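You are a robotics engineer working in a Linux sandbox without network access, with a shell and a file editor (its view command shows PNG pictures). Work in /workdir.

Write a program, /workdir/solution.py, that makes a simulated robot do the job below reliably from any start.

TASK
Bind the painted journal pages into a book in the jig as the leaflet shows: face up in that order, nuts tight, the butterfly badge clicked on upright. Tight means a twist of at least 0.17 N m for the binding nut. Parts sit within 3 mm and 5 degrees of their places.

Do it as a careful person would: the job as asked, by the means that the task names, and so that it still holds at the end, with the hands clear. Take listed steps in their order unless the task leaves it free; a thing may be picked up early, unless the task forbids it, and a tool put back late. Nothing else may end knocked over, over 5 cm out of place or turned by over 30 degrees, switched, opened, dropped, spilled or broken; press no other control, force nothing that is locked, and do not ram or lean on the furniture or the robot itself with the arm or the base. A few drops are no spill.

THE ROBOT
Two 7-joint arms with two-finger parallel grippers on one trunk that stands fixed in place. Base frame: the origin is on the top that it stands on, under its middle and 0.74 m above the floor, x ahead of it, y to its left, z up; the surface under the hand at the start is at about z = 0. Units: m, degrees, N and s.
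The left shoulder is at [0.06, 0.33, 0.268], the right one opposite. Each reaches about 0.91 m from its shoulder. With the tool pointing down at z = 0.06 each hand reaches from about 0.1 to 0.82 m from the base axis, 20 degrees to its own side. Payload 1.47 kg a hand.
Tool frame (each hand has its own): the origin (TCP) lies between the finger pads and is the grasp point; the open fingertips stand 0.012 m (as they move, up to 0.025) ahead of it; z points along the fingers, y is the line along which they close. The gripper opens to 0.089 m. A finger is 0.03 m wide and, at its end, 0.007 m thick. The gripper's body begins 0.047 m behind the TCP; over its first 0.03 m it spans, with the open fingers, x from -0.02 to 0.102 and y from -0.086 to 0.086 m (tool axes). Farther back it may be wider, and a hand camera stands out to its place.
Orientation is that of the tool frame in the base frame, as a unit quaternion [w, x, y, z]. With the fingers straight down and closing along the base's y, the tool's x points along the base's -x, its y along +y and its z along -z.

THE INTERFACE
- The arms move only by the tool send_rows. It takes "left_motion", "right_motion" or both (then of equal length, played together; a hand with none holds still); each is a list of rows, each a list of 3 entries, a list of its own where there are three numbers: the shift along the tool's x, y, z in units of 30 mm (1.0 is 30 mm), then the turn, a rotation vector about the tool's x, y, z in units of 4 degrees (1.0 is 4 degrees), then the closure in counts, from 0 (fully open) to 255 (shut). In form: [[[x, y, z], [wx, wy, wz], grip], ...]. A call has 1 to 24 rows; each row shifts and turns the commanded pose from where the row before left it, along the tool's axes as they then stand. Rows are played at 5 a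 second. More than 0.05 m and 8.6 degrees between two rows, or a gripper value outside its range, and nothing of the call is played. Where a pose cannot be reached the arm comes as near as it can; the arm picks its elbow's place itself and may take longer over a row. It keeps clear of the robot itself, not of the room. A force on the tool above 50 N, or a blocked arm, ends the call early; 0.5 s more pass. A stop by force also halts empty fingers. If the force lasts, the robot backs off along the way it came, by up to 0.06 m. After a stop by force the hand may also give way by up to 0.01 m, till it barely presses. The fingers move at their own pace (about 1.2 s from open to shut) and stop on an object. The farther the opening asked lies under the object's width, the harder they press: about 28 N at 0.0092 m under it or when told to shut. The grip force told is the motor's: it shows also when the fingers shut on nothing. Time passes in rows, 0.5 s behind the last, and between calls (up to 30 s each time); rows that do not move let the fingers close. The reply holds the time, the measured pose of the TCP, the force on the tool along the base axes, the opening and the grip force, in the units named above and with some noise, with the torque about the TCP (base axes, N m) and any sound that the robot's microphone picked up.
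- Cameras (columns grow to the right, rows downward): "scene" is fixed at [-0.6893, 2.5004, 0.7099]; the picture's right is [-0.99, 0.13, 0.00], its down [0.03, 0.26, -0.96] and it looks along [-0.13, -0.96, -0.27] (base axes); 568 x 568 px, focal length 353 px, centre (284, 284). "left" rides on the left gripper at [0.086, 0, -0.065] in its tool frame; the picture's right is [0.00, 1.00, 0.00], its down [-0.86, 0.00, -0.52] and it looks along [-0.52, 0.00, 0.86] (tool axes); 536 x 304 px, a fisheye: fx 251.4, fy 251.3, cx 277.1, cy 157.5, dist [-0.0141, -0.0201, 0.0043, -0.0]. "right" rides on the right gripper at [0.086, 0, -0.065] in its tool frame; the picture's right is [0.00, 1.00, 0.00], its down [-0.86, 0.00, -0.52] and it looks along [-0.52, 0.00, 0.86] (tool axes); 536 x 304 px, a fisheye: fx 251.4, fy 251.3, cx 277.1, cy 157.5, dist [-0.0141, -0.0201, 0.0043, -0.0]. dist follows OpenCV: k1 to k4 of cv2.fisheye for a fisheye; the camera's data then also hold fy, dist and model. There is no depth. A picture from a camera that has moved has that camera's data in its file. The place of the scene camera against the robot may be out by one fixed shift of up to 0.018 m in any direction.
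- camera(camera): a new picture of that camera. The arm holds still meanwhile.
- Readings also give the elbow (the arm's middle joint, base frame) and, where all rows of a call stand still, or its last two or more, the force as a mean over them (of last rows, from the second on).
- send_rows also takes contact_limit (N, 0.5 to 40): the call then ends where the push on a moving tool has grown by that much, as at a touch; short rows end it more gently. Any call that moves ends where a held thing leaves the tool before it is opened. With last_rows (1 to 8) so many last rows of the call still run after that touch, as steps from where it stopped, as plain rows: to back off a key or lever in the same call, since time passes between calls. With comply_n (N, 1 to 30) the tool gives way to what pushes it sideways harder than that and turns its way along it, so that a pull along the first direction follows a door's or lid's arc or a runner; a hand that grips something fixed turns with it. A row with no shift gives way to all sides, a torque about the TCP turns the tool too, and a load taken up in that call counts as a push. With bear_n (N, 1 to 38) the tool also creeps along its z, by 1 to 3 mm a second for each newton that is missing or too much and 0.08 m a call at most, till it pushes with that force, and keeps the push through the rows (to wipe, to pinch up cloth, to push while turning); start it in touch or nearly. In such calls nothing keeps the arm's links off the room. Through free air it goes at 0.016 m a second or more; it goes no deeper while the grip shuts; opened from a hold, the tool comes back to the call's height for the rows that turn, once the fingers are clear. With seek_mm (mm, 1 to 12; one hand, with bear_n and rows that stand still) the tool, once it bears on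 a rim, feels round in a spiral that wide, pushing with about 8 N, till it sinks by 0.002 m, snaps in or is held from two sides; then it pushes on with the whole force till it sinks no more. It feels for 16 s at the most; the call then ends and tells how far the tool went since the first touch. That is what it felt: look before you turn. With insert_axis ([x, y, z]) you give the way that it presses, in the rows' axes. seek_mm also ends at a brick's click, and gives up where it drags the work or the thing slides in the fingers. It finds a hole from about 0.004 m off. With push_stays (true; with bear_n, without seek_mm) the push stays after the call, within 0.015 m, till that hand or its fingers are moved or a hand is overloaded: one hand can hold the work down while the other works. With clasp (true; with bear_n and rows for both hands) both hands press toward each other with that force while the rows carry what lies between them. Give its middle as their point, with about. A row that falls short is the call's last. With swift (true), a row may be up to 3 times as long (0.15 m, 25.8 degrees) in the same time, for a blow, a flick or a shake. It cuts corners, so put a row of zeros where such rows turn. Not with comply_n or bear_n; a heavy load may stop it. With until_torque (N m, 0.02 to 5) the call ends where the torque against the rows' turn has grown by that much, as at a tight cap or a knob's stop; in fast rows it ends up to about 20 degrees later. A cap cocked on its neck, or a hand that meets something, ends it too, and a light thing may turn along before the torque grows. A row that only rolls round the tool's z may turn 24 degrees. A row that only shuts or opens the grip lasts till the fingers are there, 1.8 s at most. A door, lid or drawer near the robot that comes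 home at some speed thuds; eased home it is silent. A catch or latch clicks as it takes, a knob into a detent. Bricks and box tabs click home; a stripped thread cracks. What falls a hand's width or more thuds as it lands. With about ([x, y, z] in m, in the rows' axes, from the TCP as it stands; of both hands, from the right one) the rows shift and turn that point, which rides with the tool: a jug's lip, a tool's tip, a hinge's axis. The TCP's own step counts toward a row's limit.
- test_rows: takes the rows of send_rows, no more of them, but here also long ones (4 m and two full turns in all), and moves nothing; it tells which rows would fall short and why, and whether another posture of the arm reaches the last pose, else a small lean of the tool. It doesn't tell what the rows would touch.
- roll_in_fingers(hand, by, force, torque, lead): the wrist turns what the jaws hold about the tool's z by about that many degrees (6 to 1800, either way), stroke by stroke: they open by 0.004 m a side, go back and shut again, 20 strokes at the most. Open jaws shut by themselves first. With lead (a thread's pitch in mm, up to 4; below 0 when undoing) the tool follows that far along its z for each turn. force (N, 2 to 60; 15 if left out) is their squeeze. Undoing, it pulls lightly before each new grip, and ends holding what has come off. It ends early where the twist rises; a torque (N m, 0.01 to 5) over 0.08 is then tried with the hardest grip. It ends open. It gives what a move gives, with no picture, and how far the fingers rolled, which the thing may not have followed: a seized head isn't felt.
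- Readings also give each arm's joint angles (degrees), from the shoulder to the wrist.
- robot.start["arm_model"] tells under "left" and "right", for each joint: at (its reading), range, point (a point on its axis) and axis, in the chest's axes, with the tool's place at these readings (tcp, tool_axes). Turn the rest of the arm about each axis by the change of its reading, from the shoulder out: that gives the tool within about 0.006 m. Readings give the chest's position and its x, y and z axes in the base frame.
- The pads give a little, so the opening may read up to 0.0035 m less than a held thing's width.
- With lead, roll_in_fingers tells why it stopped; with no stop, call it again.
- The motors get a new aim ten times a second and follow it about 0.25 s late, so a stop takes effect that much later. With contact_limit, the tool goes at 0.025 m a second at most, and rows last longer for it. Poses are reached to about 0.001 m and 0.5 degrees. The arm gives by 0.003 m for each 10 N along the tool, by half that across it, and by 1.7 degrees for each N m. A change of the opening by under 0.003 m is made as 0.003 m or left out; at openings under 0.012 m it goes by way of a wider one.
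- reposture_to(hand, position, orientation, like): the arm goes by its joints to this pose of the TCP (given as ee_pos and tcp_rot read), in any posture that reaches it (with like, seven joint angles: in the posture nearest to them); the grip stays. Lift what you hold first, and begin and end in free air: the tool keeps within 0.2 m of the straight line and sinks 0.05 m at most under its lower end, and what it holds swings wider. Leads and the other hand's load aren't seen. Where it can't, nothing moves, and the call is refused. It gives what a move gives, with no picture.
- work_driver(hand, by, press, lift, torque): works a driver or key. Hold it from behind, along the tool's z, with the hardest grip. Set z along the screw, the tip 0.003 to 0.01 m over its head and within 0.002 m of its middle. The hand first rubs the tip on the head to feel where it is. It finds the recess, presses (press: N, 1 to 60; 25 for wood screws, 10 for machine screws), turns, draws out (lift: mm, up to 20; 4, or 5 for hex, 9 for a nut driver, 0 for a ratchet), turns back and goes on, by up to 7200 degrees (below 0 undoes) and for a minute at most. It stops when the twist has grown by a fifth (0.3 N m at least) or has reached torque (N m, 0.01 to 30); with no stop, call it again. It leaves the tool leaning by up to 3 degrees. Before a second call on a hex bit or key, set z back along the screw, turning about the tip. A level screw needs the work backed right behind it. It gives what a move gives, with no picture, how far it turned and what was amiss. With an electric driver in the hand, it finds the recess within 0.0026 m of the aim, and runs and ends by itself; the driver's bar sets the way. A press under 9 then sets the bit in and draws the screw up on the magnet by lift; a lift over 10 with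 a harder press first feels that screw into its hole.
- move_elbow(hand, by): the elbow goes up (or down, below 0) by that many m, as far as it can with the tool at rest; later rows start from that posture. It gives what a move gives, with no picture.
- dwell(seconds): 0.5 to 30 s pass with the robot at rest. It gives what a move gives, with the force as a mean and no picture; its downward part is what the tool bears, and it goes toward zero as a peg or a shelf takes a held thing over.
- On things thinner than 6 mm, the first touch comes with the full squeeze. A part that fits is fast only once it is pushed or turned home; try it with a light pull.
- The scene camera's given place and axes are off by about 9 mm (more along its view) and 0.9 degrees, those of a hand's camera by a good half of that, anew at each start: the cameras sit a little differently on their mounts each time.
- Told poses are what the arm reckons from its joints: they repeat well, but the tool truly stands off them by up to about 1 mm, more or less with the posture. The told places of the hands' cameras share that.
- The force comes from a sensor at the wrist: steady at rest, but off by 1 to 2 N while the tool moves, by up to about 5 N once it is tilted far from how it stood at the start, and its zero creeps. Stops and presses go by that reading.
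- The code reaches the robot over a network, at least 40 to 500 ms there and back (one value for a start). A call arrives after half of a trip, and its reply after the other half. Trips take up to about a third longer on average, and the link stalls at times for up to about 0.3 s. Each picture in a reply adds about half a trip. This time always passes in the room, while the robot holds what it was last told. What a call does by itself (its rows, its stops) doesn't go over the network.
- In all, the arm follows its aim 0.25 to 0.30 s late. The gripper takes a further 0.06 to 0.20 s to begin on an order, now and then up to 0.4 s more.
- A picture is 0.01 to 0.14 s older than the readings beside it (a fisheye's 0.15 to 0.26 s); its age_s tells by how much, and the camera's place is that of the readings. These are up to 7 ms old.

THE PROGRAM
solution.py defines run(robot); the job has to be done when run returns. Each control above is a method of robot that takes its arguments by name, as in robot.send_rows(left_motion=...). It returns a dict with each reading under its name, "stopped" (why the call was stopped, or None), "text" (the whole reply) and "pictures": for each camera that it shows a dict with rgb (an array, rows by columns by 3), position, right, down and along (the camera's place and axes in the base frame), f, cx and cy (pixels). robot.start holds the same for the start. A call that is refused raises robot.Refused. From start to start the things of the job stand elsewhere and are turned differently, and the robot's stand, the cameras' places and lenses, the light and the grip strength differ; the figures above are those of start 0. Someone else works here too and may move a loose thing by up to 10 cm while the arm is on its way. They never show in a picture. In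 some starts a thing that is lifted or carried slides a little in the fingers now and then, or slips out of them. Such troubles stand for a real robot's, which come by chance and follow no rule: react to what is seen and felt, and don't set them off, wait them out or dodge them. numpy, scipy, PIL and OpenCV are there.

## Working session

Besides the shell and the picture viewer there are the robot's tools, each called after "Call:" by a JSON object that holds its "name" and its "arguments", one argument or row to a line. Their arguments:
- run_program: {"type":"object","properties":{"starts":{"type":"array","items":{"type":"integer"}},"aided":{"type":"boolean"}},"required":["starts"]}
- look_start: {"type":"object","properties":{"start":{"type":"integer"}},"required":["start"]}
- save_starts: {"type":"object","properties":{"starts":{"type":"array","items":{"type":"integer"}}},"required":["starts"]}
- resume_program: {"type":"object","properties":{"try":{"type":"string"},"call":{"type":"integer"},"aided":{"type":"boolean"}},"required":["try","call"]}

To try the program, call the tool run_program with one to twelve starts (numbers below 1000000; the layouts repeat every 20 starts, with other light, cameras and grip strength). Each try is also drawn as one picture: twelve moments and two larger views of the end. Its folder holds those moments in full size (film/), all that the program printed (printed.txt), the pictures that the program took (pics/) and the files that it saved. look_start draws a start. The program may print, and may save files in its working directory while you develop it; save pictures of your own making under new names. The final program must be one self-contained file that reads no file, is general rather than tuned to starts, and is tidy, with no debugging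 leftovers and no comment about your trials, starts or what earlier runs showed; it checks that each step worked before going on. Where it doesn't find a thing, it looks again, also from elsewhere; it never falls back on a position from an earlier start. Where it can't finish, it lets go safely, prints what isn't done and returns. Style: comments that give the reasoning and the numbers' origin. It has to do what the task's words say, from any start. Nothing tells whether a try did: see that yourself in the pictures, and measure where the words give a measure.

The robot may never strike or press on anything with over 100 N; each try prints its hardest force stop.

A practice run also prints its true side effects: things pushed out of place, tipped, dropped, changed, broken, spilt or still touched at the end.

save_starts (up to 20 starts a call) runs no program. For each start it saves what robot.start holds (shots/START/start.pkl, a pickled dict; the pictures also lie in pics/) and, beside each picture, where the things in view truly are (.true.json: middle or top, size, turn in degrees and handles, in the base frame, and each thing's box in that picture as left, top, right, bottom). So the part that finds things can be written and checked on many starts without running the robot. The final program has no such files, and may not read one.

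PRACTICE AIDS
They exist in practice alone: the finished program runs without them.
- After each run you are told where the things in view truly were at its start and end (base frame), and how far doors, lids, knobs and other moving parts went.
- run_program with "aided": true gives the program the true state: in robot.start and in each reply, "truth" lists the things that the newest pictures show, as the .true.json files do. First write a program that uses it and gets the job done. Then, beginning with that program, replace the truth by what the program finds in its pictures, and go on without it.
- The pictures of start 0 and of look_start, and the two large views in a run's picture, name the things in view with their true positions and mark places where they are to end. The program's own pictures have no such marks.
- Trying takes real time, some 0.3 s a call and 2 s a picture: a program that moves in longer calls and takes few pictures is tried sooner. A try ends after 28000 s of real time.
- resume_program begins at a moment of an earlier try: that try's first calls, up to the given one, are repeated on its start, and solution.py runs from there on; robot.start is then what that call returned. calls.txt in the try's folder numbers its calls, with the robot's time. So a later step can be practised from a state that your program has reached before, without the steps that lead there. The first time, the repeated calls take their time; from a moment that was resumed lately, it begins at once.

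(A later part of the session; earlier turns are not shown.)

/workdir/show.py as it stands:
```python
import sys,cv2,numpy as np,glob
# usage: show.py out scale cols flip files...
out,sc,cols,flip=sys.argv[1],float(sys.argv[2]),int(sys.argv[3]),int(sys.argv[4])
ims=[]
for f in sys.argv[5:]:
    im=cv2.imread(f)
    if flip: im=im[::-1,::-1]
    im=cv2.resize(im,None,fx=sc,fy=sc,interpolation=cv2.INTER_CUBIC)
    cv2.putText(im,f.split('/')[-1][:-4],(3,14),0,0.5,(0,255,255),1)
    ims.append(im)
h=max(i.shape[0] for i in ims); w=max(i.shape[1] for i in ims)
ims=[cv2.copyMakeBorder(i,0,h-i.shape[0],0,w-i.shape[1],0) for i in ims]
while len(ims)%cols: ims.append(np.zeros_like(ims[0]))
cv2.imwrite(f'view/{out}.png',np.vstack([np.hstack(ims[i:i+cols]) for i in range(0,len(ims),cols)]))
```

Call:
{"name": "run_program", "arguments": {
  "starts": [1,3],
  "aided": true
}}

```text
start 1: the program ran to its end; ended at 116 s after 84 calls; force stops 0; side effects: none; picture: runs/020_start1/film.png
truly, at the start (base frame, m): red painted page middle [0.253, -0.255, 0.03], turned -86.0 degrees; yellow butterfly page middle [0.409, 0.415, 0.03], turned -93.0 degrees; teal painted page middle [0.253, 0.415, 0.03], turned -88.0 degrees; white intention page middle [0.409, 0.26, 0.03], turned -95.0 degrees; front cover middle [0.409, -0.255, 0.033], turned -87.0 degrees; spine strip middle [0.266, -0.09, 0.022], turned -90.0 degrees; binding nut middle [0.053, 0.114, 0.006], turned 139.0 degrees; binding nut middle [0.166, 0.392, 0.01], turned 24.0 degrees; butterfly badge middle [0.437, -0.029, 0.015], turned 5.0 degrees; back cover middle [0.286, 0.08, 0.044], turned -90.0 degrees; binding board middle [0.331, 0.08, 0.018], turned -90.0 degrees; binding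 leaflet middle [0.598, 0.08, 0.133], turned -90.0 degrees
truly, at the end (base frame, m): red painted page middle [0.253, -0.255, 0.03], turned -86.0 degrees; yellow butterfly page middle [0.409, 0.415, 0.03], turned -93.0 degrees; teal painted page middle [0.253, 0.415, 0.03], turned -88.0 degrees; white intention page middle [0.409, 0.26, 0.03], turned -95.0 degrees; front cover middle [0.409, -0.255, 0.033], turned -87.0 degrees; spine strip middle [0.266, -0.09, 0.022], turned -90.0 degrees; binding nut middle [0.166, 0.392, 0.01], turned 24.0 degrees; butterfly badge middle [0.437, -0.029, 0.015], turned 5.0 degrees; binding board middle [0.331, 0.08, 0.018], turned -90.0 degrees; back cover middle [0.286, 0.08, 0.044], turned -90.0 degrees; binding leaflet middle [0.598, 0.08, 0.133], turned -90.0 degrees; yellow brush cloth middle [0.311, 0.627, 0.021], its own corners [[0.232, 0.543, 0.004], [0.315, 0.608, 0.001], [0.359, 0.713, 0.001], [0.201, 0.615, 0.001]], 23% lying open; small green canvas middle [0.591, 0.57, 0.009], turned -176.0 degrees
survey left 5.1 [  33.  -19.   -0.  133.    4.   73. -149.] 0.3
survey left 12.9 [-51. -41.  37. 142.  20.  81. 153.] 0.3
survey left 17.1 [ 61. -52.   3. 156.  -5.  72.  65.] 0.3
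cal 1
cal left 22.5 [  48.  -20.   -0.  150.   -0.   49. -102.] 0.5
cal left 25.0 [ 34. -20.  14. 150.   6.  50. -17.] 0.5
cal left 27.6 [ 19. -22.  28. 150.  13.  51.  67.] 0.5
cal left 30.1 [  3. -27.  44. 150.  23.  53. 149.] 0.5
survey right 36.0 [  32.  -19.    0.  133.    5.   73. -149.] 0.6
survey right 43.8 [-51. -40.  37. 142.  20.  81. 152.] 0.6
survey right 48.0 [ 61. -52.   3. 156.  -5.  72.  64.] 0.6
cal 0
cal right 53.7 [  59.    5.    3.  124.   -0.   50. -118.] 0.8
cal right 56.4 [ 60.   5.   1. 124.  -0.  50. -29.] 0.8
cal right 59.0 [ 62.   5.  -1. 124.   0.  51.  61.] 0.8
cal right 61.5 [ 64.   5.  -3. 124.   0.  51. 151.] 0.8
red painted page right 64.4 [ 44. -29.   3. 158. -13.  66. 144.] 0.9
yellow butterfly page right 69.0 [64. 52.  3. 61. -6. 48.  9.] 1.0
teal painted page right 71.6 [ 70.  40.   4.  82.   5.  39. -20.] 1.1
white intention page right 74.2 [ 59.  23.   0. 109.   0.  28.  -1.] 1.1
front cover right 79.3 [ 30. -16.   2. 150. -26.  50. 110.] 1.2
spine strip left 88.3 [ 72.  26.   4. 104. -17.  67. 145.] 1.3
binding nut right 98.6 [ 19.  17.  73. 131. -23.  46.  78.] 1.5
binding nut left 107.1 [ 20. -56. -48. 161. -33.  81.  33.] 1.7
butterfly badge right 115.6 [ 42.   1.   4. 144. -36.  24.  78.] 1.7

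start 3: the program ran to its end; ended at 113 s after 83 calls; force stops 0; side effects: none; picture: runs/020_start3/film.png
truly, at the start (base frame, m): red painted page middle [0.253, -0.255, 0.03], turned -86.0 degrees; yellow butterfly page middle [0.409, 0.415, 0.03], turned -93.0 degrees; teal painted page middle [0.253, 0.415, 0.03], turned -88.0 degrees; white intention page middle [0.409, 0.26, 0.03], turned -95.0 degrees; front cover middle [0.409, -0.255, 0.033], turned -87.0 degrees; spine strip middle [0.266, -0.09, 0.022], turned -90.0 degrees; binding nut middle [0.181, 0.238, 0.015], turned 99.0 degrees; binding nut middle [0.163, 0.426, 0.006], turned -33.0 degrees; butterfly badge middle [0.426, 0.031, 0.015], turned 6.0 degrees; binding leaflet middle [0.598, 0.08, 0.133], turned -90.0 degrees; back cover middle [0.286, 0.08, 0.044], turned -90.0 degrees; binding board middle [0.331, 0.08, 0.018], turned -90.0 degrees
truly, at the end (base frame, m): red painted page middle [0.253, -0.255, 0.03], turned -86.0 degrees; yellow butterfly page middle [0.409, 0.415, 0.03], turned -93.0 degrees; teal painted page middle [0.253, 0.415, 0.03], turned -88.0 degrees; white intention page middle [0.409, 0.26, 0.03], turned -95.0 degrees; front cover middle [0.409, -0.255, 0.033], turned -87.0 degrees; spine strip middle [0.266, -0.09, 0.022], turned -90.0 degrees; binding nut middle [0.181, 0.238, 0.015], turned 99.0 degrees; binding nut middle [0.163, 0.426, 0.006], turned -33.0 degrees; butterfly badge middle [0.426, 0.031, 0.015], turned 6.0 degrees; binding board middle [0.331, 0.08, 0.018], turned -90.0 degrees; back cover middle [0.286, 0.08, 0.044], turned -90.0 degrees; binding leaflet middle [0.598, 0.08, 0.133], turned -90.0 degrees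; yellow brush cloth middle [0.311, 0.627, 0.021], its own corners [[0.232, 0.543, 0.004], [0.316, 0.608, 0.001], [0.359, 0.713, 0.001], [0.201, 0.615, 0.001]], 23% lying open; small green canvas middle [0.591, 0.57, 0.009], turned -176.0 degrees
survey left 5.0 [  33.  -19.   -1.  133.    4.   73. -148.] 0.3
survey left 12.7 [-51. -40.  37. 141.  20.  81. 153.] 0.3
survey left 16.8 [ 61. -52.   3. 156.  -5.  72.  64.] 0.4
cal 1
cal left 22.2 [  49.  -20.   -1.  150.   -1.   49. -102.] 0.5
cal left 24.7 [ 35. -20.  13. 150.   6.  50. -17.] 0.5
cal left 27.2 [ 20. -22.  27. 150.  13.  50.  68.] 0.5
cal left 29.7 [  4. -26.  43. 150.  23.  53. 150.] 0.5
survey right 34.5 [  33.  -19.    0.  133.    5.   73. -149.] 0.6
survey right 42.3 [-51. -41.  37. 142.  20.  81. 152.] 0.6
survey right 46.4 [ 61. -51.   3. 156.  -5.  72.  64.] 0.6
cal 0
cal right 52.1 [  60.    5.    1.  124.   -0.   50. -118.] 0.8
cal right 54.6 [ 61.   5.  -0. 124.   0.  50. -29.] 0.8
cal right 57.1 [ 63.   5.  -2. 125.   0.  50.  61.] 0.8
cal right 59.6 [ 65.   5.  -4. 124.   0.  50. 151.] 0.8
red painted page right 62.4 [ 44. -29.   3. 158. -13.  66. 144.] 0.9
yellow butterfly page right 67.0 [63. 52.  4. 61. -6. 47.  9.] 1.0
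teal painted page right 69.5 [ 70.  40.   4.  82.   5.  40. -21.] 1.1
white intention page right 72.0 [ 59.  23.   0. 109.   0.  28.  -1.] 1.2
front cover right 77.1 [ 29. -16.   3. 150. -26.  50. 109.] 1.2
spine strip left 85.3 [ 72.  25.   3. 104. -17.  66. 144.] 1.4
binding nut right 97.5 [ 77.  13.   2. 132. -24.  18.  42.] 1.5
binding nut left 104.2 [ -6. -38. -31. 160. -19.  71.  11.] 1.7
butterfly badge right 112.9 [ 39.   2.   6. 146. -25.  13.  39.] 1.8
```

```bash
cd /workdir; ls -l --time-style=+%H:%M:%S runs/02[01]*/data.pkl runs/02[01]*/pics/000_left.png
```

```text
-rw-r--r-- 1 agent agent 11276136 00:34:08 runs/020_start1/data.pkl
-rw-r--r-- 1 agent agent   229541 00:00:00 runs/020_start1/pics/000_left.png
-rw-r--r-- 1 agent agent 11276134 00:34:00 runs/020_start3/data.pkl
-rw-r--r-- 1 agent agent   240283 00:00:00 runs/020_start3/pics/000_left.png
```

```bash
cd /workdir; F=($(ls runs/020_start1/pics/*.png | grep -v /000_)); python3 show.py a 0.6 4 1 ${F[@]}
```

```text
(no output)
```

View /workdir/view/a.png

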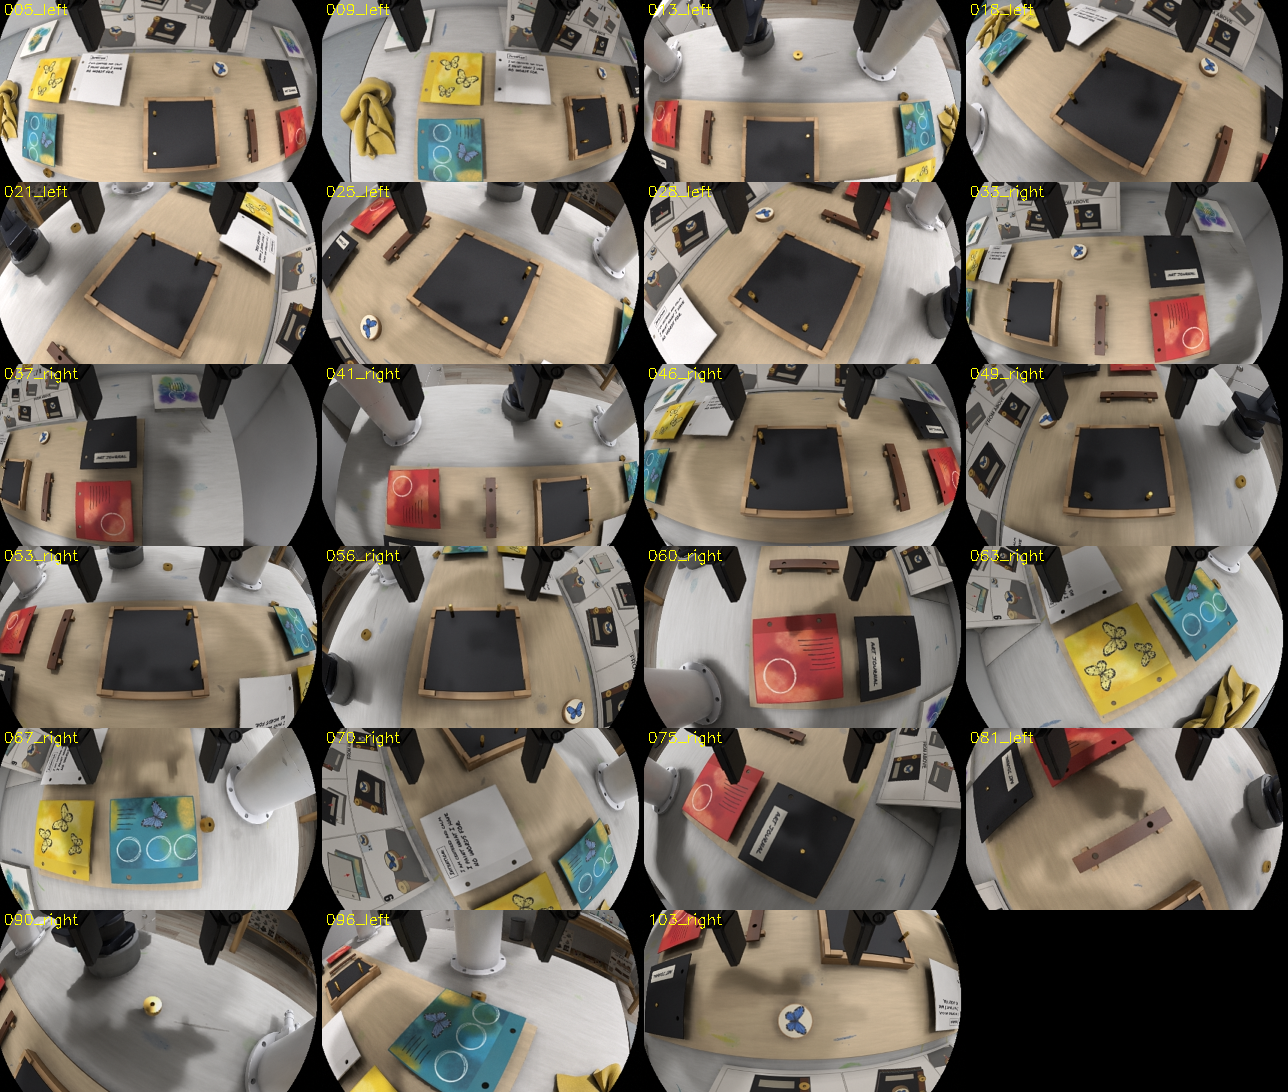

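```bash
cd /workdir
sed -i 's/^        print(tag,v.arm.hand.*$//' dev_survey.py; cat src/a_geom.py src/b_arm.py src/c_view.py dev_survey.py > solution.py; df -h /workdir | tail -1
```

```text
/dev/vda        252G  1.6G   80G   2% /
```

Call:
{"name": "run_program", "arguments": {
  "starts": [0,2,4,5,6,7,8,9,10,11,12,14],
  "aided": true
}}

```text
start 0: the program ran to its end; ended at 117 s after 89 calls; force stops 0; side effects: none; picture: runs/021_start0/film.png
truly, at the start (base frame, m): red painted page middle [0.253, -0.405, 0.03], turned -86.0 degrees; yellow butterfly page middle [0.409, 0.265, 0.03], turned -93.0 degrees; teal painted page middle [0.253, 0.265, 0.03], turned -88.0 degrees; white intention page middle [0.409, 0.11, 0.03], turned -95.0 degrees; front cover middle [0.409, -0.405, 0.033], turned -87.0 degrees; spine strip middle [0.266, -0.24, 0.022], turned -90.0 degrees; binding nut middle [0.219, 0.174, 0.015], turned -76.0 degrees; binding nut middle [0.273, 0.188, 0.015], turned -111.0 degrees; butterfly badge middle [0.395, 0.022, 0.015], turned -145.0 degrees; small blue canvas middle [0.591, -0.58, 0.009], turned -86.0 degrees; back cover middle [0.286, -0.07, 0.044], turned -90.0 degrees; binding board middle [0.331, -0.07, 0.018], turned -90.0 degrees; binding leaflet middle [0.598, -0.07, 0.133], turned -90.0 degrees
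truly, at the end (base frame, m): red painted page middle [0.253, -0.405, 0.03], turned -86.0 degrees; yellow butterfly page middle [0.409, 0.265, 0.03], turned -93.0 degrees; teal painted page middle [0.253, 0.265, 0.03], turned -88.0 degrees; white intention page middle [0.409, 0.11, 0.03], turned -95.0 degrees; front cover middle [0.409, -0.405, 0.033], turned -87.0 degrees; spine strip middle [0.266, -0.24, 0.022], turned -90.0 degrees; binding nut middle [0.273, 0.188, 0.015], turned -111.0 degrees; butterfly badge middle [0.395, 0.022, 0.015], turned -145.0 degrees; back cover middle [0.286, -0.07, 0.044], turned -90.0 degrees; binding board middle [0.331, -0.07, 0.018], turned -90.0 degrees; binding leaflet middle [0.598, -0.07, 0.133], turned -90.0 degrees; yellow brush cloth middle [0.311, 0.477, 0.021], its own corners [[0.232, 0.393, 0.004], [0.315, 0.458, 0.001], [0.359, 0.563, 0.001], [0.201, 0.465, 0.001]], 23% lying open; small green canvas middle [0.591, 0.42, 0.009], turned -176.0 degrees
cal 0
cal 11

start 2: the program ran to its end; ended at 123 s after 92 calls; force stops 0; side effects: none; picture: runs/021_start2/film.png
truly, at the start (base frame, m): red painted page middle [0.253, -0.355, 0.03], turned -86.0 degrees; yellow butterfly page middle [0.409, 0.315, 0.03], turned -93.0 degrees; teal painted page middle [0.253, 0.315, 0.03], turned -88.0 degrees; white intention page middle [0.409, 0.16, 0.03], turned -95.0 degrees; front cover middle [0.409, -0.355, 0.033], turned -87.0 degrees; spine strip middle [0.266, -0.19, 0.022], turned -90.0 degrees; binding nut middle [0.161, 0.113, 0.006], turned 108.0 degrees; binding nut middle [0.277, -0.138, 0.015], turned 68.0 degrees; butterfly badge middle [0.412, -0.127, 0.015], turned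 84.0 degrees; back cover middle [0.286, -0.02, 0.044], turned -90.0 degrees; binding board middle [0.331, -0.02, 0.018], turned -90.0 degrees; binding leaflet middle [0.598, -0.02, 0.133], turned -90.0 degrees
truly, at the end (base frame, m): red painted page middle [0.253, -0.355, 0.03], turned -86.0 degrees; yellow butterfly page middle [0.409, 0.315, 0.03], turned -93.0 degrees; teal painted page middle [0.253, 0.315, 0.03], turned -88.0 degrees; white intention page middle [0.409, 0.16, 0.03], turned -95.0 degrees; front cover middle [0.409, -0.355, 0.033], turned -87.0 degrees; spine strip middle [0.266, -0.19, 0.022], turned -90.0 degrees; binding nut middle [0.277, -0.138, 0.015], turned 68.0 degrees; butterfly badge middle [0.412, -0.127, 0.015], turned 84.0 degrees; binding board middle [0.331, -0.02, 0.018], turned -90.0 degrees; back cover middle [0.286, -0.02, 0.044], turned -90.0 degrees; binding leaflet middle [0.598, -0.02, 0.133], turned -90.0 degrees; yellow brush cloth middle [0.311, 0.527, 0.021], its own corners [[0.232, 0.443, 0.004], [0.315, 0.508, 0.001], [0.359, 0.613, 0.001], [0.201, 0.515, 0.001]], 23% lying open; small green canvas middle [0.591, 0.47, 0.009], turned -176.0 degrees
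cal 0
cal 0

start 4: the program ran to its end; ended at 126 s after 98 calls; force stops 0; side effects: none; picture: runs/021_start4/film.png
truly, at the start (base frame, m): red painted page middle [0.253, -0.355, 0.03], turned -86.0 degrees; yellow butterfly page middle [0.409, 0.315, 0.03], turned -93.0 degrees; teal painted page middle [0.253, 0.315, 0.03], turned -88.0 degrees; white intention page middle [0.409, 0.16, 0.03], turned -95.0 degrees; front cover middle [0.409, -0.355, 0.033], turned -87.0 degrees; spine strip middle [0.266, -0.19, 0.022], turned -90.0 degrees; binding nut middle [0.269, 0.133, 0.015], turned -150.0 degrees; binding nut middle [0.17, 0.291, 0.011], turned 131.0 degrees; butterfly badge middle [0.396, -0.051, 0.015], turned 42.0 degrees; binding leaflet middle [0.598, -0.02, 0.133], turned -90.0 degrees; binding board middle [0.331, -0.02, 0.018], turned -90.0 degrees; back cover middle [0.286, -0.02, 0.044], turned -90.0 degrees; small green canvas middle [0.591, 0.47, 0.009], turned -176.0 degrees
truly, at the end (base frame, m): red painted page middle [0.253, -0.355, 0.03], turned -86.0 degrees; yellow butterfly page middle [0.409, 0.315, 0.03], turned -93.0 degrees; teal painted page middle [0.253, 0.315, 0.03], turned -88.0 degrees; white intention page middle [0.409, 0.16, 0.03], turned -95.0 degrees; front cover middle [0.409, -0.355, 0.033], turned -87.0 degrees; spine strip middle [0.266, -0.19, 0.022], turned -90.0 degrees; binding nut middle [0.269, 0.133, 0.015], turned -150.0 degrees; binding nut middle [0.17, 0.291, 0.011], turned 131.0 degrees; butterfly badge middle [0.396, -0.051, 0.015], turned 42.0 degrees; back cover middle [0.286, -0.02, 0.044], turned -90.0 degrees; binding board middle [0.331, -0.02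, 0.018], turned -90.0 degrees; binding leaflet middle [0.598, -0.02, 0.133], turned -90.0 degrees; yellow brush cloth middle [0.311, 0.527, 0.021], its own corners [[0.232, 0.443, 0.004], [0.315, 0.508, 0.001], [0.359, 0.613, 0.001], [0.201, 0.515, 0.001]], 23% lying open; pan holder middle [0.396, -0.02, -0.235], turned -90.0 degrees; watercolour board middle [0.431, -0.02, -0.244], turned -90.0 degrees; small green canvas middle [0.591, 0.47, 0.009], turned -176.0 degrees
cal 0
cal 0

start 5: the program ran to its end; ended at 121 s after 89 calls; force stops 0; side effects: none; picture: runs/021_start5/film.png
truly, at the start (base frame, m): red painted page middle [0.203, -0.355, 0.03], turned -86.0 degrees; yellow butterfly page middle [0.359, 0.315, 0.03], turned -93.0 degrees; teal painted page middle [0.203, 0.315, 0.03], turned -88.0 degrees; white intention page middle [0.359, 0.16, 0.03], turned -95.0 degrees; front cover middle [0.359, -0.355, 0.033], turned -87.0 degrees; spine strip middle [0.216, -0.19, 0.022], turned -90.0 degrees; binding nut middle [0.14, 0.131, 0.015], turned 73.0 degrees; binding nut middle [0.235, 0.074, 0.015], turned 38.0 degrees; butterfly badge middle [0.384, -0.07, 0.015], turned -57.0 degrees; binding leaflet middle [0.548, -0.02, 0.133], turned -90.0 degrees; back cover middle [0.236, -0.02, 0.044], turned -90.0 degrees; binding board middle [0.281, -0.02, 0.018], turned -90.0 degrees; small blue canvas middle [0.541, -0.53, 0.009], turned -86.0 degrees
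truly, at the end (base frame, m): red painted page middle [0.203, -0.355, 0.03], turned -86.0 degrees; yellow butterfly page middle [0.359, 0.315, 0.03], turned -93.0 degrees; teal painted page middle [0.203, 0.315, 0.03], turned -88.0 degrees; white intention page middle [0.359, 0.16, 0.03], turned -95.0 degrees; front cover middle [0.359, -0.355, 0.033], turned -87.0 degrees; spine strip middle [0.216, -0.19, 0.022], turned -90.0 degrees; binding nut middle [0.14, 0.131, 0.015], turned 73.0 degrees; binding nut middle [0.235, 0.074, 0.015], turned 38.0 degrees; butterfly badge middle [0.384, -0.07, 0.015], turned -57.0 degrees; binding board middle [0.281, -0.02, 0.018], turned -90.0 degrees; back cover middle [0.236, -0.02, 0.044], turned -90.0 degrees; binding leaflet middle [0.548, -0.02, 0.133], turned -90.0 degrees; yellow brush cloth middle [0.261, 0.527, 0.021], its own corners [[0.182, 0.443, 0.004], [0.266, 0.508, 0.001], [0.309, 0.613, 0.001], [0.151, 0.515, 0.001]], 23% lying open; small green canvas middle [0.541, 0.47, 0.009], turned -176.0 degrees
cal 0
cal 0

start 6: the program crashed; ended at 104 s after 79 calls; force stops 0; side effects: none; picture: runs/021_start6/film.png
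truly, at the start (base frame, m): red painted page middle [0.253, -0.455, 0.03], turned -86.0 degrees; yellow butterfly page middle [0.409, 0.215, 0.03], turned -93.0 degrees; teal painted page middle [0.253, 0.215, 0.03], turned -88.0 degrees; white intention page middle [0.409, 0.06, 0.03], turned -95.0 degrees; front cover middle [0.409, -0.455, 0.033], turned -87.0 degrees; spine strip middle [0.266, -0.29, 0.022], turned -90.0 degrees; binding nut middle [0.134, -0.08, 0.006], turned -128.0 degrees; binding nut middle [0.166, 0.216, 0.01], turned 20.0 degrees; butterfly badge middle [0.409, -0.218, 0.015], turned -51.0 degrees; back cover middle [0.286, -0.12, 0.044], turned -90.0 degrees; binding leaflet middle [0.602, -0.104, 0.133], turned -90.0 degrees; binding board middle [0.331, -0.12, 0.018], turned -90.0 degrees; small blue canvas middle [0.591, -0.63, 0.009], turned -86.0 degrees
truly, at the end (base frame, m): red painted page middle [0.253, -0.455, 0.03], turned -86.0 degrees; yellow butterfly page middle [0.409, 0.215, 0.03], turned -93.0 degrees; teal painted page middle [0.253, 0.215, 0.03], turned -88.0 degrees; white intention page middle [0.409, 0.06, 0.03], turned -95.0 degrees; front cover middle [0.409, -0.455, 0.033], turned -87.0 degrees; spine strip middle [0.266, -0.29, 0.022], turned -90.0 degrees; binding nut middle [0.134, -0.08, 0.006], turned -128.0 degrees; binding nut middle [0.166, 0.216, 0.01], turned 20.0 degrees; butterfly badge middle [0.409, -0.218, 0.015], turned -51.0 degrees; back cover middle [0.286, -0.12, 0.044], turned -90.0 degrees; binding board middle [0.331, -0.12, 0.018], turned -90.0 degrees; binding leaflet middle [0.602, -0.104, 0.133], turned -90.0 degrees; small blue canvas middle [0.591, -0.63, 0.009], turned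 -86.0 degrees
cal 0
cal 11
Traceback (most recent call last):
  File "solution.py", line 503, in run
    a.other.park()
    ~~~~~~~~~~~~^^
  File "solution.py", line 420, in park
    raise Trouble(f"the {self.hand} arm finds no way to its parking place")
<run_path>.Trouble: the left arm finds no way to its parking place

start 7: the program ran to its end; ended at 124 s after 88 calls; force stops 0; side effects: none; picture: runs/021_start7/film.png
truly, at the start (base frame, m): red painted page middle [0.203, -0.455, 0.03], turned -86.0 degrees; yellow butterfly page middle [0.359, 0.215, 0.03], turned -93.0 degrees; teal painted page middle [0.203, 0.215, 0.03], turned -88.0 degrees; white intention page middle [0.359, 0.06, 0.03], turned -95.0 degrees; front cover middle [0.359, -0.455, 0.033], turned -87.0 degrees; spine strip middle [0.216, -0.29, 0.022], turned -90.0 degrees; binding nut middle [0.23, 0.121, 0.015], turned -14.0 degrees; binding nut middle [0.231, 0.08, 0.015], turned 90.0 degrees; butterfly badge middle [0.378, -0.094, 0.015], turned -46.0 degrees; back cover middle [0.236, -0.12, 0.044], turned -90.0 degrees; binding leaflet middle [0.548, -0.12, 0.133], turned -90.0 degrees; binding board middle [0.281, -0.12, 0.018], turned -90.0 degrees
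truly, at the end (base frame, m): red painted page middle [0.203, -0.455, 0.03], turned -86.0 degrees; yellow butterfly page middle [0.359, 0.215, 0.03], turned -93.0 degrees; teal painted page middle [0.203, 0.215, 0.03], turned -88.0 degrees; white intention page middle [0.359, 0.06, 0.03], turned -95.0 degrees; front cover middle [0.359, -0.455, 0.033], turned -87.0 degrees; spine strip middle [0.216, -0.29, 0.022], turned -90.0 degrees; binding nut middle [0.23, 0.121, 0.015], turned -14.0 degrees; binding nut middle [0.231, 0.08, 0.015], turned 90.0 degrees; butterfly badge middle [0.378, -0.094, 0.015], turned -46.0 degrees; binding board middle [0.281, -0.12, 0.018], turned -90.0 degrees; back cover middle [0.236, -0.12, 0.044], turned -90.0 degrees; binding leaflet middle [0.548, -0.12, 0.133], turned -90.0 degrees; yellow brush cloth middle [0.261, 0.427, 0.021], its own corners [[0.182, 0.343, 0.004], [0.266, 0.408, 0.001], [0.309, 0.513, 0.001], [0.151, 0.415, 0.001]], 23% lying open; small green canvas middle [0.541, 0.37, 0.009], turned -176.0 degrees
cal 11
cal 11

start 8: the program ran to its end; ended at 130 s after 94 calls; force stops 0; side effects: none; picture: runs/021_start8/film.png
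truly, at the start (base frame, m): red painted page middle [0.253, -0.355, 0.03], turned -86.0 degrees; yellow butterfly page middle [0.409, 0.315, 0.03], turned -93.0 degrees; teal painted page middle [0.253, 0.315, 0.03], turned -88.0 degrees; white intention page middle [0.409, 0.16, 0.03], turned -95.0 degrees; front cover middle [0.409, -0.355, 0.033], turned -87.0 degrees; spine strip middle [0.266, -0.19, 0.022], turned -90.0 degrees; binding nut middle [0.117, 0.008, 0.006], turned -76.0 degrees; binding nut middle [0.169, 0.286, 0.011], turned -119.0 degrees; butterfly badge middle [0.391, 0.004, 0.015], turned 179.0 degrees; binding leaflet middle [0.601, -0.048, 0.133], turned -90.0 degrees; binding board middle [0.331, -0.02, 0.018], turned -90.0 degrees; back cover middle [0.286, -0.02, 0.044], turned -90.0 degrees
truly, at the end (base frame, m): red painted page middle [0.253, -0.355, 0.03], turned -86.0 degrees; yellow butterfly page middle [0.409, 0.315, 0.03], turned -93.0 degrees; teal painted page middle [0.253, 0.315, 0.03], turned -88.0 degrees; white intention page middle [0.409, 0.16, 0.03], turned -95.0 degrees; front cover middle [0.409, -0.355, 0.033], turned -87.0 degrees; spine strip middle [0.266, -0.19, 0.022], turned -90.0 degrees; binding nut middle [0.117, 0.008, 0.006], turned -76.0 degrees; binding nut middle [0.169, 0.286, 0.011], turned -119.0 degrees; butterfly badge middle [0.391, 0.004, 0.015], turned 179.0 degrees; back cover middle [0.286, -0.02, 0.044], turned -90.0 degrees; binding board middle [0.331, -0.02, 0.018], turned -90.0 degrees; binding leaflet middle [0.601, -0.048, 0.133], turned -90.0 degrees; yellow brush cloth middle [0.311, 0.527, 0.021], its own corners [[0.232, 0.443, 0.004], [0.315, 0.508, 0.001], [0.359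, 0.613, 0.001], [0.201, 0.515, 0.001]], 23% lying open; small green canvas middle [0.591, 0.47, 0.009], turned -176.0 degrees
cal 0
cal 0

start 9: the program ran to its end; ended at 133 s after 99 calls; force stops 0; side effects: none; picture: runs/021_start9/film.png
truly, at the start (base frame, m): red painted page middle [0.203, -0.405, 0.03], turned -86.0 degrees; yellow butterfly page middle [0.359, 0.265, 0.03], turned -93.0 degrees; teal painted page middle [0.203, 0.265, 0.03], turned -88.0 degrees; white intention page middle [0.359, 0.11, 0.03], turned -95.0 degrees; front cover middle [0.359, -0.405, 0.033], turned -87.0 degrees; spine strip middle [0.216, -0.24, 0.022], turned -90.0 degrees; binding nut middle [0.036, 0.146, 0.006], turned 134.0 degrees; binding nut middle [0.234, 0.078, 0.015], turned 41.0 degrees; butterfly badge middle [0.336, -0.197, 0.015], turned -119.0 degrees; binding leaflet middle [0.548, -0.07, 0.133], turned -90.0 degrees; binding board middle [0.281, -0.07, 0.018], turned -90.0 degrees; back cover middle [0.236, -0.07, 0.044], turned -90.0 degrees; small blue canvas middle [0.541, -0.58, 0.009], turned -86.0 degrees
truly, at the end (base frame, m): red painted page middle [0.203, -0.405, 0.03], turned -86.0 degrees; yellow butterfly page middle [0.359, 0.265, 0.03], turned -93.0 degrees; teal painted page middle [0.203, 0.265, 0.03], turned -88.0 degrees; white intention page middle [0.359, 0.11, 0.03], turned -95.0 degrees; front cover middle [0.359, -0.405, 0.033], turned -87.0 degrees; spine strip middle [0.216, -0.24, 0.022], turned -90.0 degrees; binding nut middle [0.036, 0.146, 0.006], turned 134.0 degrees; binding nut middle [0.234, 0.078, 0.015], turned 41.0 degrees; butterfly badge middle [0.336, -0.197, 0.015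], turned -119.0 degrees; binding board middle [0.281, -0.07, 0.018], turned -90.0 degrees; back cover middle [0.236, -0.07, 0.044], turned -90.0 degrees; binding leaflet middle [0.548, -0.07, 0.133], turned -90.0 degrees; yellow brush cloth middle [0.261, 0.477, 0.021], its own corners [[0.182, 0.393, 0.004], [0.266, 0.458, 0.001], [0.309, 0.563, 0.001], [0.151, 0.465, 0.001]], 23% lying open; small green canvas middle [0.541, 0.42, 0.009], turned -176.0 degrees
cal 11
cal 11

start 10: the program crashed; ended at 125 s after 79 calls; force stops 0; side effects: none; picture: runs/021_start10/film.png
truly, at the start (base frame, m): red painted page middle [0.253, -0.455, 0.03], turned -86.0 degrees; yellow butterfly page middle [0.409, 0.215, 0.03], turned -93.0 degrees; teal painted page middle [0.253, 0.215, 0.03], turned -88.0 degrees; white intention page middle [0.409, 0.06, 0.03], turned -95.0 degrees; front cover middle [0.409, -0.455, 0.033], turned -87.0 degrees; spine strip middle [0.266, -0.29, 0.022], turned -90.0 degrees; binding nut middle [0.181, 0.023, 0.015], turned -132.0 degrees; binding nut middle [0.113, 0.161, 0.006], turned -113.0 degrees; butterfly badge middle [0.412, -0.248, 0.015], turned 20.0 degrees; back cover middle [0.286, -0.12, 0.044], turned -90.0 degrees; binding leaflet middle [0.598, -0.12, 0.133], turned -90.0 degrees; binding board middle [0.331, -0.12, 0.018], turned -90.0 degrees
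truly, at the end (base frame, m): red painted page middle [0.253, -0.455, 0.03], turned -86.0 degrees; yellow butterfly page middle [0.409, 0.215, 0.03], turned -93.0 degrees; teal painted page middle [0.253, 0.215, 0.03], turned -88.0 degrees; white intention page middle [0.409, 0.06, 0.03], turned -95.0 degrees; front cover middle [0.409, -0.455, 0.033], turned -87.0 degrees; spine strip middle [0.266, -0.29, 0.022], turned -90.0 degrees; binding nut middle [0.181, 0.023, 0.015], turned -132.0 degrees; binding nut middle [0.113, 0.161, 0.006], turned -113.0 degrees; butterfly badge middle [0.412, -0.248, 0.015], turned 20.0 degrees; back cover middle [0.286, -0.12, 0.044], turned -90.0 degrees; binding board middle [0.331, -0.12, 0.018], turned -90.0 degrees; binding leaflet middle [0.598, -0.12, 0.133], turned -90.0 degrees; small blue canvas middle [0.591, -0.63, 0.009], turned -86.0 degrees
cal 0
cal 11
Traceback (most recent call last):
  File "solution.py", line 503, in run
    a.other.park()
    ~~~~~~~~~~~~^^
  File "solution.py", line 420, in park
    raise Trouble(f"the {self.hand} arm finds no way to its parking place")
<run_path>.Trouble: the left arm finds no way to its parking place

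start 11: the program ran to its end; ended at 112 s after 87 calls; force stops 0; side effects: none; picture: runs/021_start11/film.png
truly, at the start (base frame, m): red painted page middle [0.253, -0.405, 0.03], turned -86.0 degrees; yellow butterfly page middle [0.409, 0.265, 0.03], turned -93.0 degrees; teal painted page middle [0.253, 0.265, 0.03], turned -88.0 degrees; white intention page middle [0.409, 0.11, 0.03], turned -95.0 degrees; front cover middle [0.409, -0.405, 0.033], turned -87.0 degrees; spine strip middle [0.266, -0.24, 0.022], turned -90.0 degrees; binding nut middle [0.193, -0.038, 0.015], turned 96.0 degrees; binding nut middle [0.192, -0.127, 0.015], turned 96.0 degrees; butterfly badge middle [0.421, -0.054, 0.015], turned -57.0 degrees; back cover middle [0.286, -0.07, 0.044], turned -90.0 degrees; binding leaflet middle [0.6, -0.078, 0.133], turned -89.0 degrees; binding board middle [0.331, -0.07, 0.018], turned -90.0 degrees
truly, at the end (base frame, m): red painted page middle [0.253, -0.405, 0.03], turned -86.0 degrees; yellow butterfly page middle [0.409, 0.265, 0.03], turned -93.0 degrees; teal painted page middle [0.253, 0.265, 0.03], turned -88.0 degrees; white intention page middle [0.409, 0.11, 0.03], turned -95.0 degrees; front cover middle [0.409, -0.405, 0.033], turned -87.0 degrees; spine strip middle [0.266, -0.24, 0.022], turned -90.0 degrees; binding nut middle [0.193, -0.038, 0.015], turned 96.0 degrees; binding nut middle [0.192, -0.127, 0.015], turned 96.0 degrees; butterfly badge middle [0.421, -0.054, 0.015], turned -57.0 degrees; binding board middle [0.331, -0.07, 0.018], turned -90.0 degrees; back cover middle [0.286, -0.07, 0.044], turned -90.0 degrees; binding leaflet middle [0.6, -0.078, 0.133], turned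 -89.0 degrees; yellow brush cloth middle [0.311, 0.477, 0.021], its own corners [[0.232, 0.393, 0.004], [0.315, 0.458, 0.001], [0.359, 0.563, 0.001], [0.201, 0.465, 0.001]], 23% lying open; small green canvas middle [0.591, 0.42, 0.009], turned -176.0 degrees
cal 0
cal 11

start 12: the program ran to its end; ended at 119 s after 95 calls; force stops 0; side effects: none; picture: runs/021_start12/film.png
truly, at the start (base frame, m): red painted page middle [0.253, -0.355, 0.03], turned -86.0 degrees; yellow butterfly page middle [0.409, 0.315, 0.03], turned -93.0 degrees; teal painted page middle [0.253, 0.315, 0.03], turned -88.0 degrees; white intention page middle [0.409, 0.16, 0.03], turned -95.0 degrees; front cover middle [0.409, -0.355, 0.033], turned -87.0 degrees; spine strip middle [0.266, -0.19, 0.022], turned -90.0 degrees; binding nut middle [0.215, 0.154, 0.015], turned -41.0 degrees; binding nut middle [0.105, 0.234, 0.006], turned 154.0 degrees; butterfly badge middle [0.436, -0.169, 0.015], turned 162.0 degrees; back cover middle [0.286, -0.02, 0.044], turned -90.0 degrees; binding board middle [0.331, -0.02, 0.018], turned -90.0 degrees; binding leaflet middle [0.598, -0.02, 0.133], turned -90.0 degrees; small blue canvas middle [0.591, -0.53, 0.009], turned -86.0 degrees
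truly, at the end (base frame, m): red painted page middle [0.253, -0.355, 0.03], turned -86.0 degrees; yellow butterfly page middle [0.409, 0.315, 0.03], turned -93.0 degrees; teal painted page middle [0.253, 0.315, 0.03], turned -88.0 degrees; white intention page middle [0.409, 0.16, 0.03], turned -95.0 degrees; front cover middle [0.409, -0.355, 0.033], turned -87.0 degrees; spine strip middle [0.266, -0.19, 0.022], turned -90.0 degrees; binding nut middle [0.215, 0.154, 0.015], turned -41.0 degrees; binding nut middle [0.105, 0.234, 0.006], turned 154.0 degrees; butterfly badge middle [0.436, -0.169, 0.015], turned 162.0 degrees; binding board middle [0.331, -0.02, 0.018], turned -90.0 degrees; back cover middle [0.286, -0.02, 0.044], turned -90.0 degrees; binding leaflet middle [0.598, -0.02, 0.133], turned -90.0 degrees; yellow brush cloth middle [0.311, 0.527, 0.021], its own corners [[0.232, 0.443, 0.004], [0.315, 0.508, 0.001], [0.359, 0.613, 0.001], [0.201, 0.515, 0.001]], 23% lying open; small green canvas middle [0.591, 0.47, 0.009], turned -176.0 degrees; small blue canvas middle [0.591, -0.53, 0.009], turned -86.0 degrees
cal 0
cal 0

start 14: the program ran to its end; ended at 150 s after 88 calls; force stops 0; side effects: none; picture: runs/021_start14/film.png
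truly, at the start (base frame, m): red painted page middle [0.203, -0.405, 0.03], turned -86.0 degrees; yellow butterfly page middle [0.359, 0.265, 0.03], turned -93.0 degrees; teal painted page middle [0.203, 0.265, 0.03], turned -88.0 degrees; white intention page middle [0.359, 0.11, 0.03], turned -95.0 degrees; front cover middle [0.359, -0.405, 0.033], turned -87.0 degrees; spine strip middle [0.216, -0.24, 0.022], turned -90.0 degrees; binding nut middle [0.128, 0.015, 0.015], turned -135.0 degrees; binding nut middle [0.155, 0.185, 0.015], turned 62.0 degrees; butterfly badge middle [0.337, -0.178, 0.015], turned -92.0 degrees; back cover middle [0.236, -0.07, 0.044], turned -90.0 degrees; binding leaflet middle [0.548, -0.07, 0.133], turned -90.0 degrees; binding board middle [0.281, -0.07, 0.018], turned -90.0 degrees; small blue canvas middle [0.541, -0.58, 0.009], turned -86.0 degrees
truly, at the end (base frame, m): red painted page middle [0.203, -0.405, 0.03], turned -86.0 degrees; yellow butterfly page middle [0.359, 0.265, 0.03], turned -93.0 degrees; teal painted page middle [0.203, 0.265, 0.03], turned -88.0 degrees; white intention page middle [0.359, 0.11, 0.03], turned -95.0 degrees; front cover middle [0.359, -0.405, 0.033], turned -87.0 degrees; spine strip middle [0.216, -0.24, 0.022], turned -90.0 degrees; butterfly badge middle [0.337, -0.178, 0.015], turned -92.0 degrees; binding board middle [0.281, -0.07, 0.018], turned -90.0 degrees; back cover middle [0.236, -0.07, 0.044], turned -90.0 degrees; binding leaflet middle [0.548, -0.07, 0.133], turned -90.0 degrees; yellow brush cloth middle [0.261, 0.477, 0.021], its own corners [[0.182, 0.393, 0.004], [0.266, 0.458, 0.001], [0.309, 0.563, 0.001], [0.151, 0.465, 0.001]], 23% lying open; small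 green canvas middle [0.541, 0.42, 0.009], turned -176.0 degrees
cal 11
cal 11
```

```bash
cd /workdir; ls -l --time-style=+%H:%M:%S runs/021*/data.pkl | awk '{print $6,$7}'
```

```text
00:37:21 runs/021_start0/data.pkl
00:36:44 runs/021_start11/data.pkl
00:36:52 runs/021_start12/data.pkl
00:37:02 runs/021_start14/data.pkl
00:37:22 runs/021_start2/data.pkl
00:37:10 runs/021_start4/data.pkl
00:37:23 runs/021_start5/data.pkl
00:37:07 runs/021_start7/data.pkl
00:37:13 runs/021_start8/data.pkl
00:37:01 runs/021_start9/data.pkl
```

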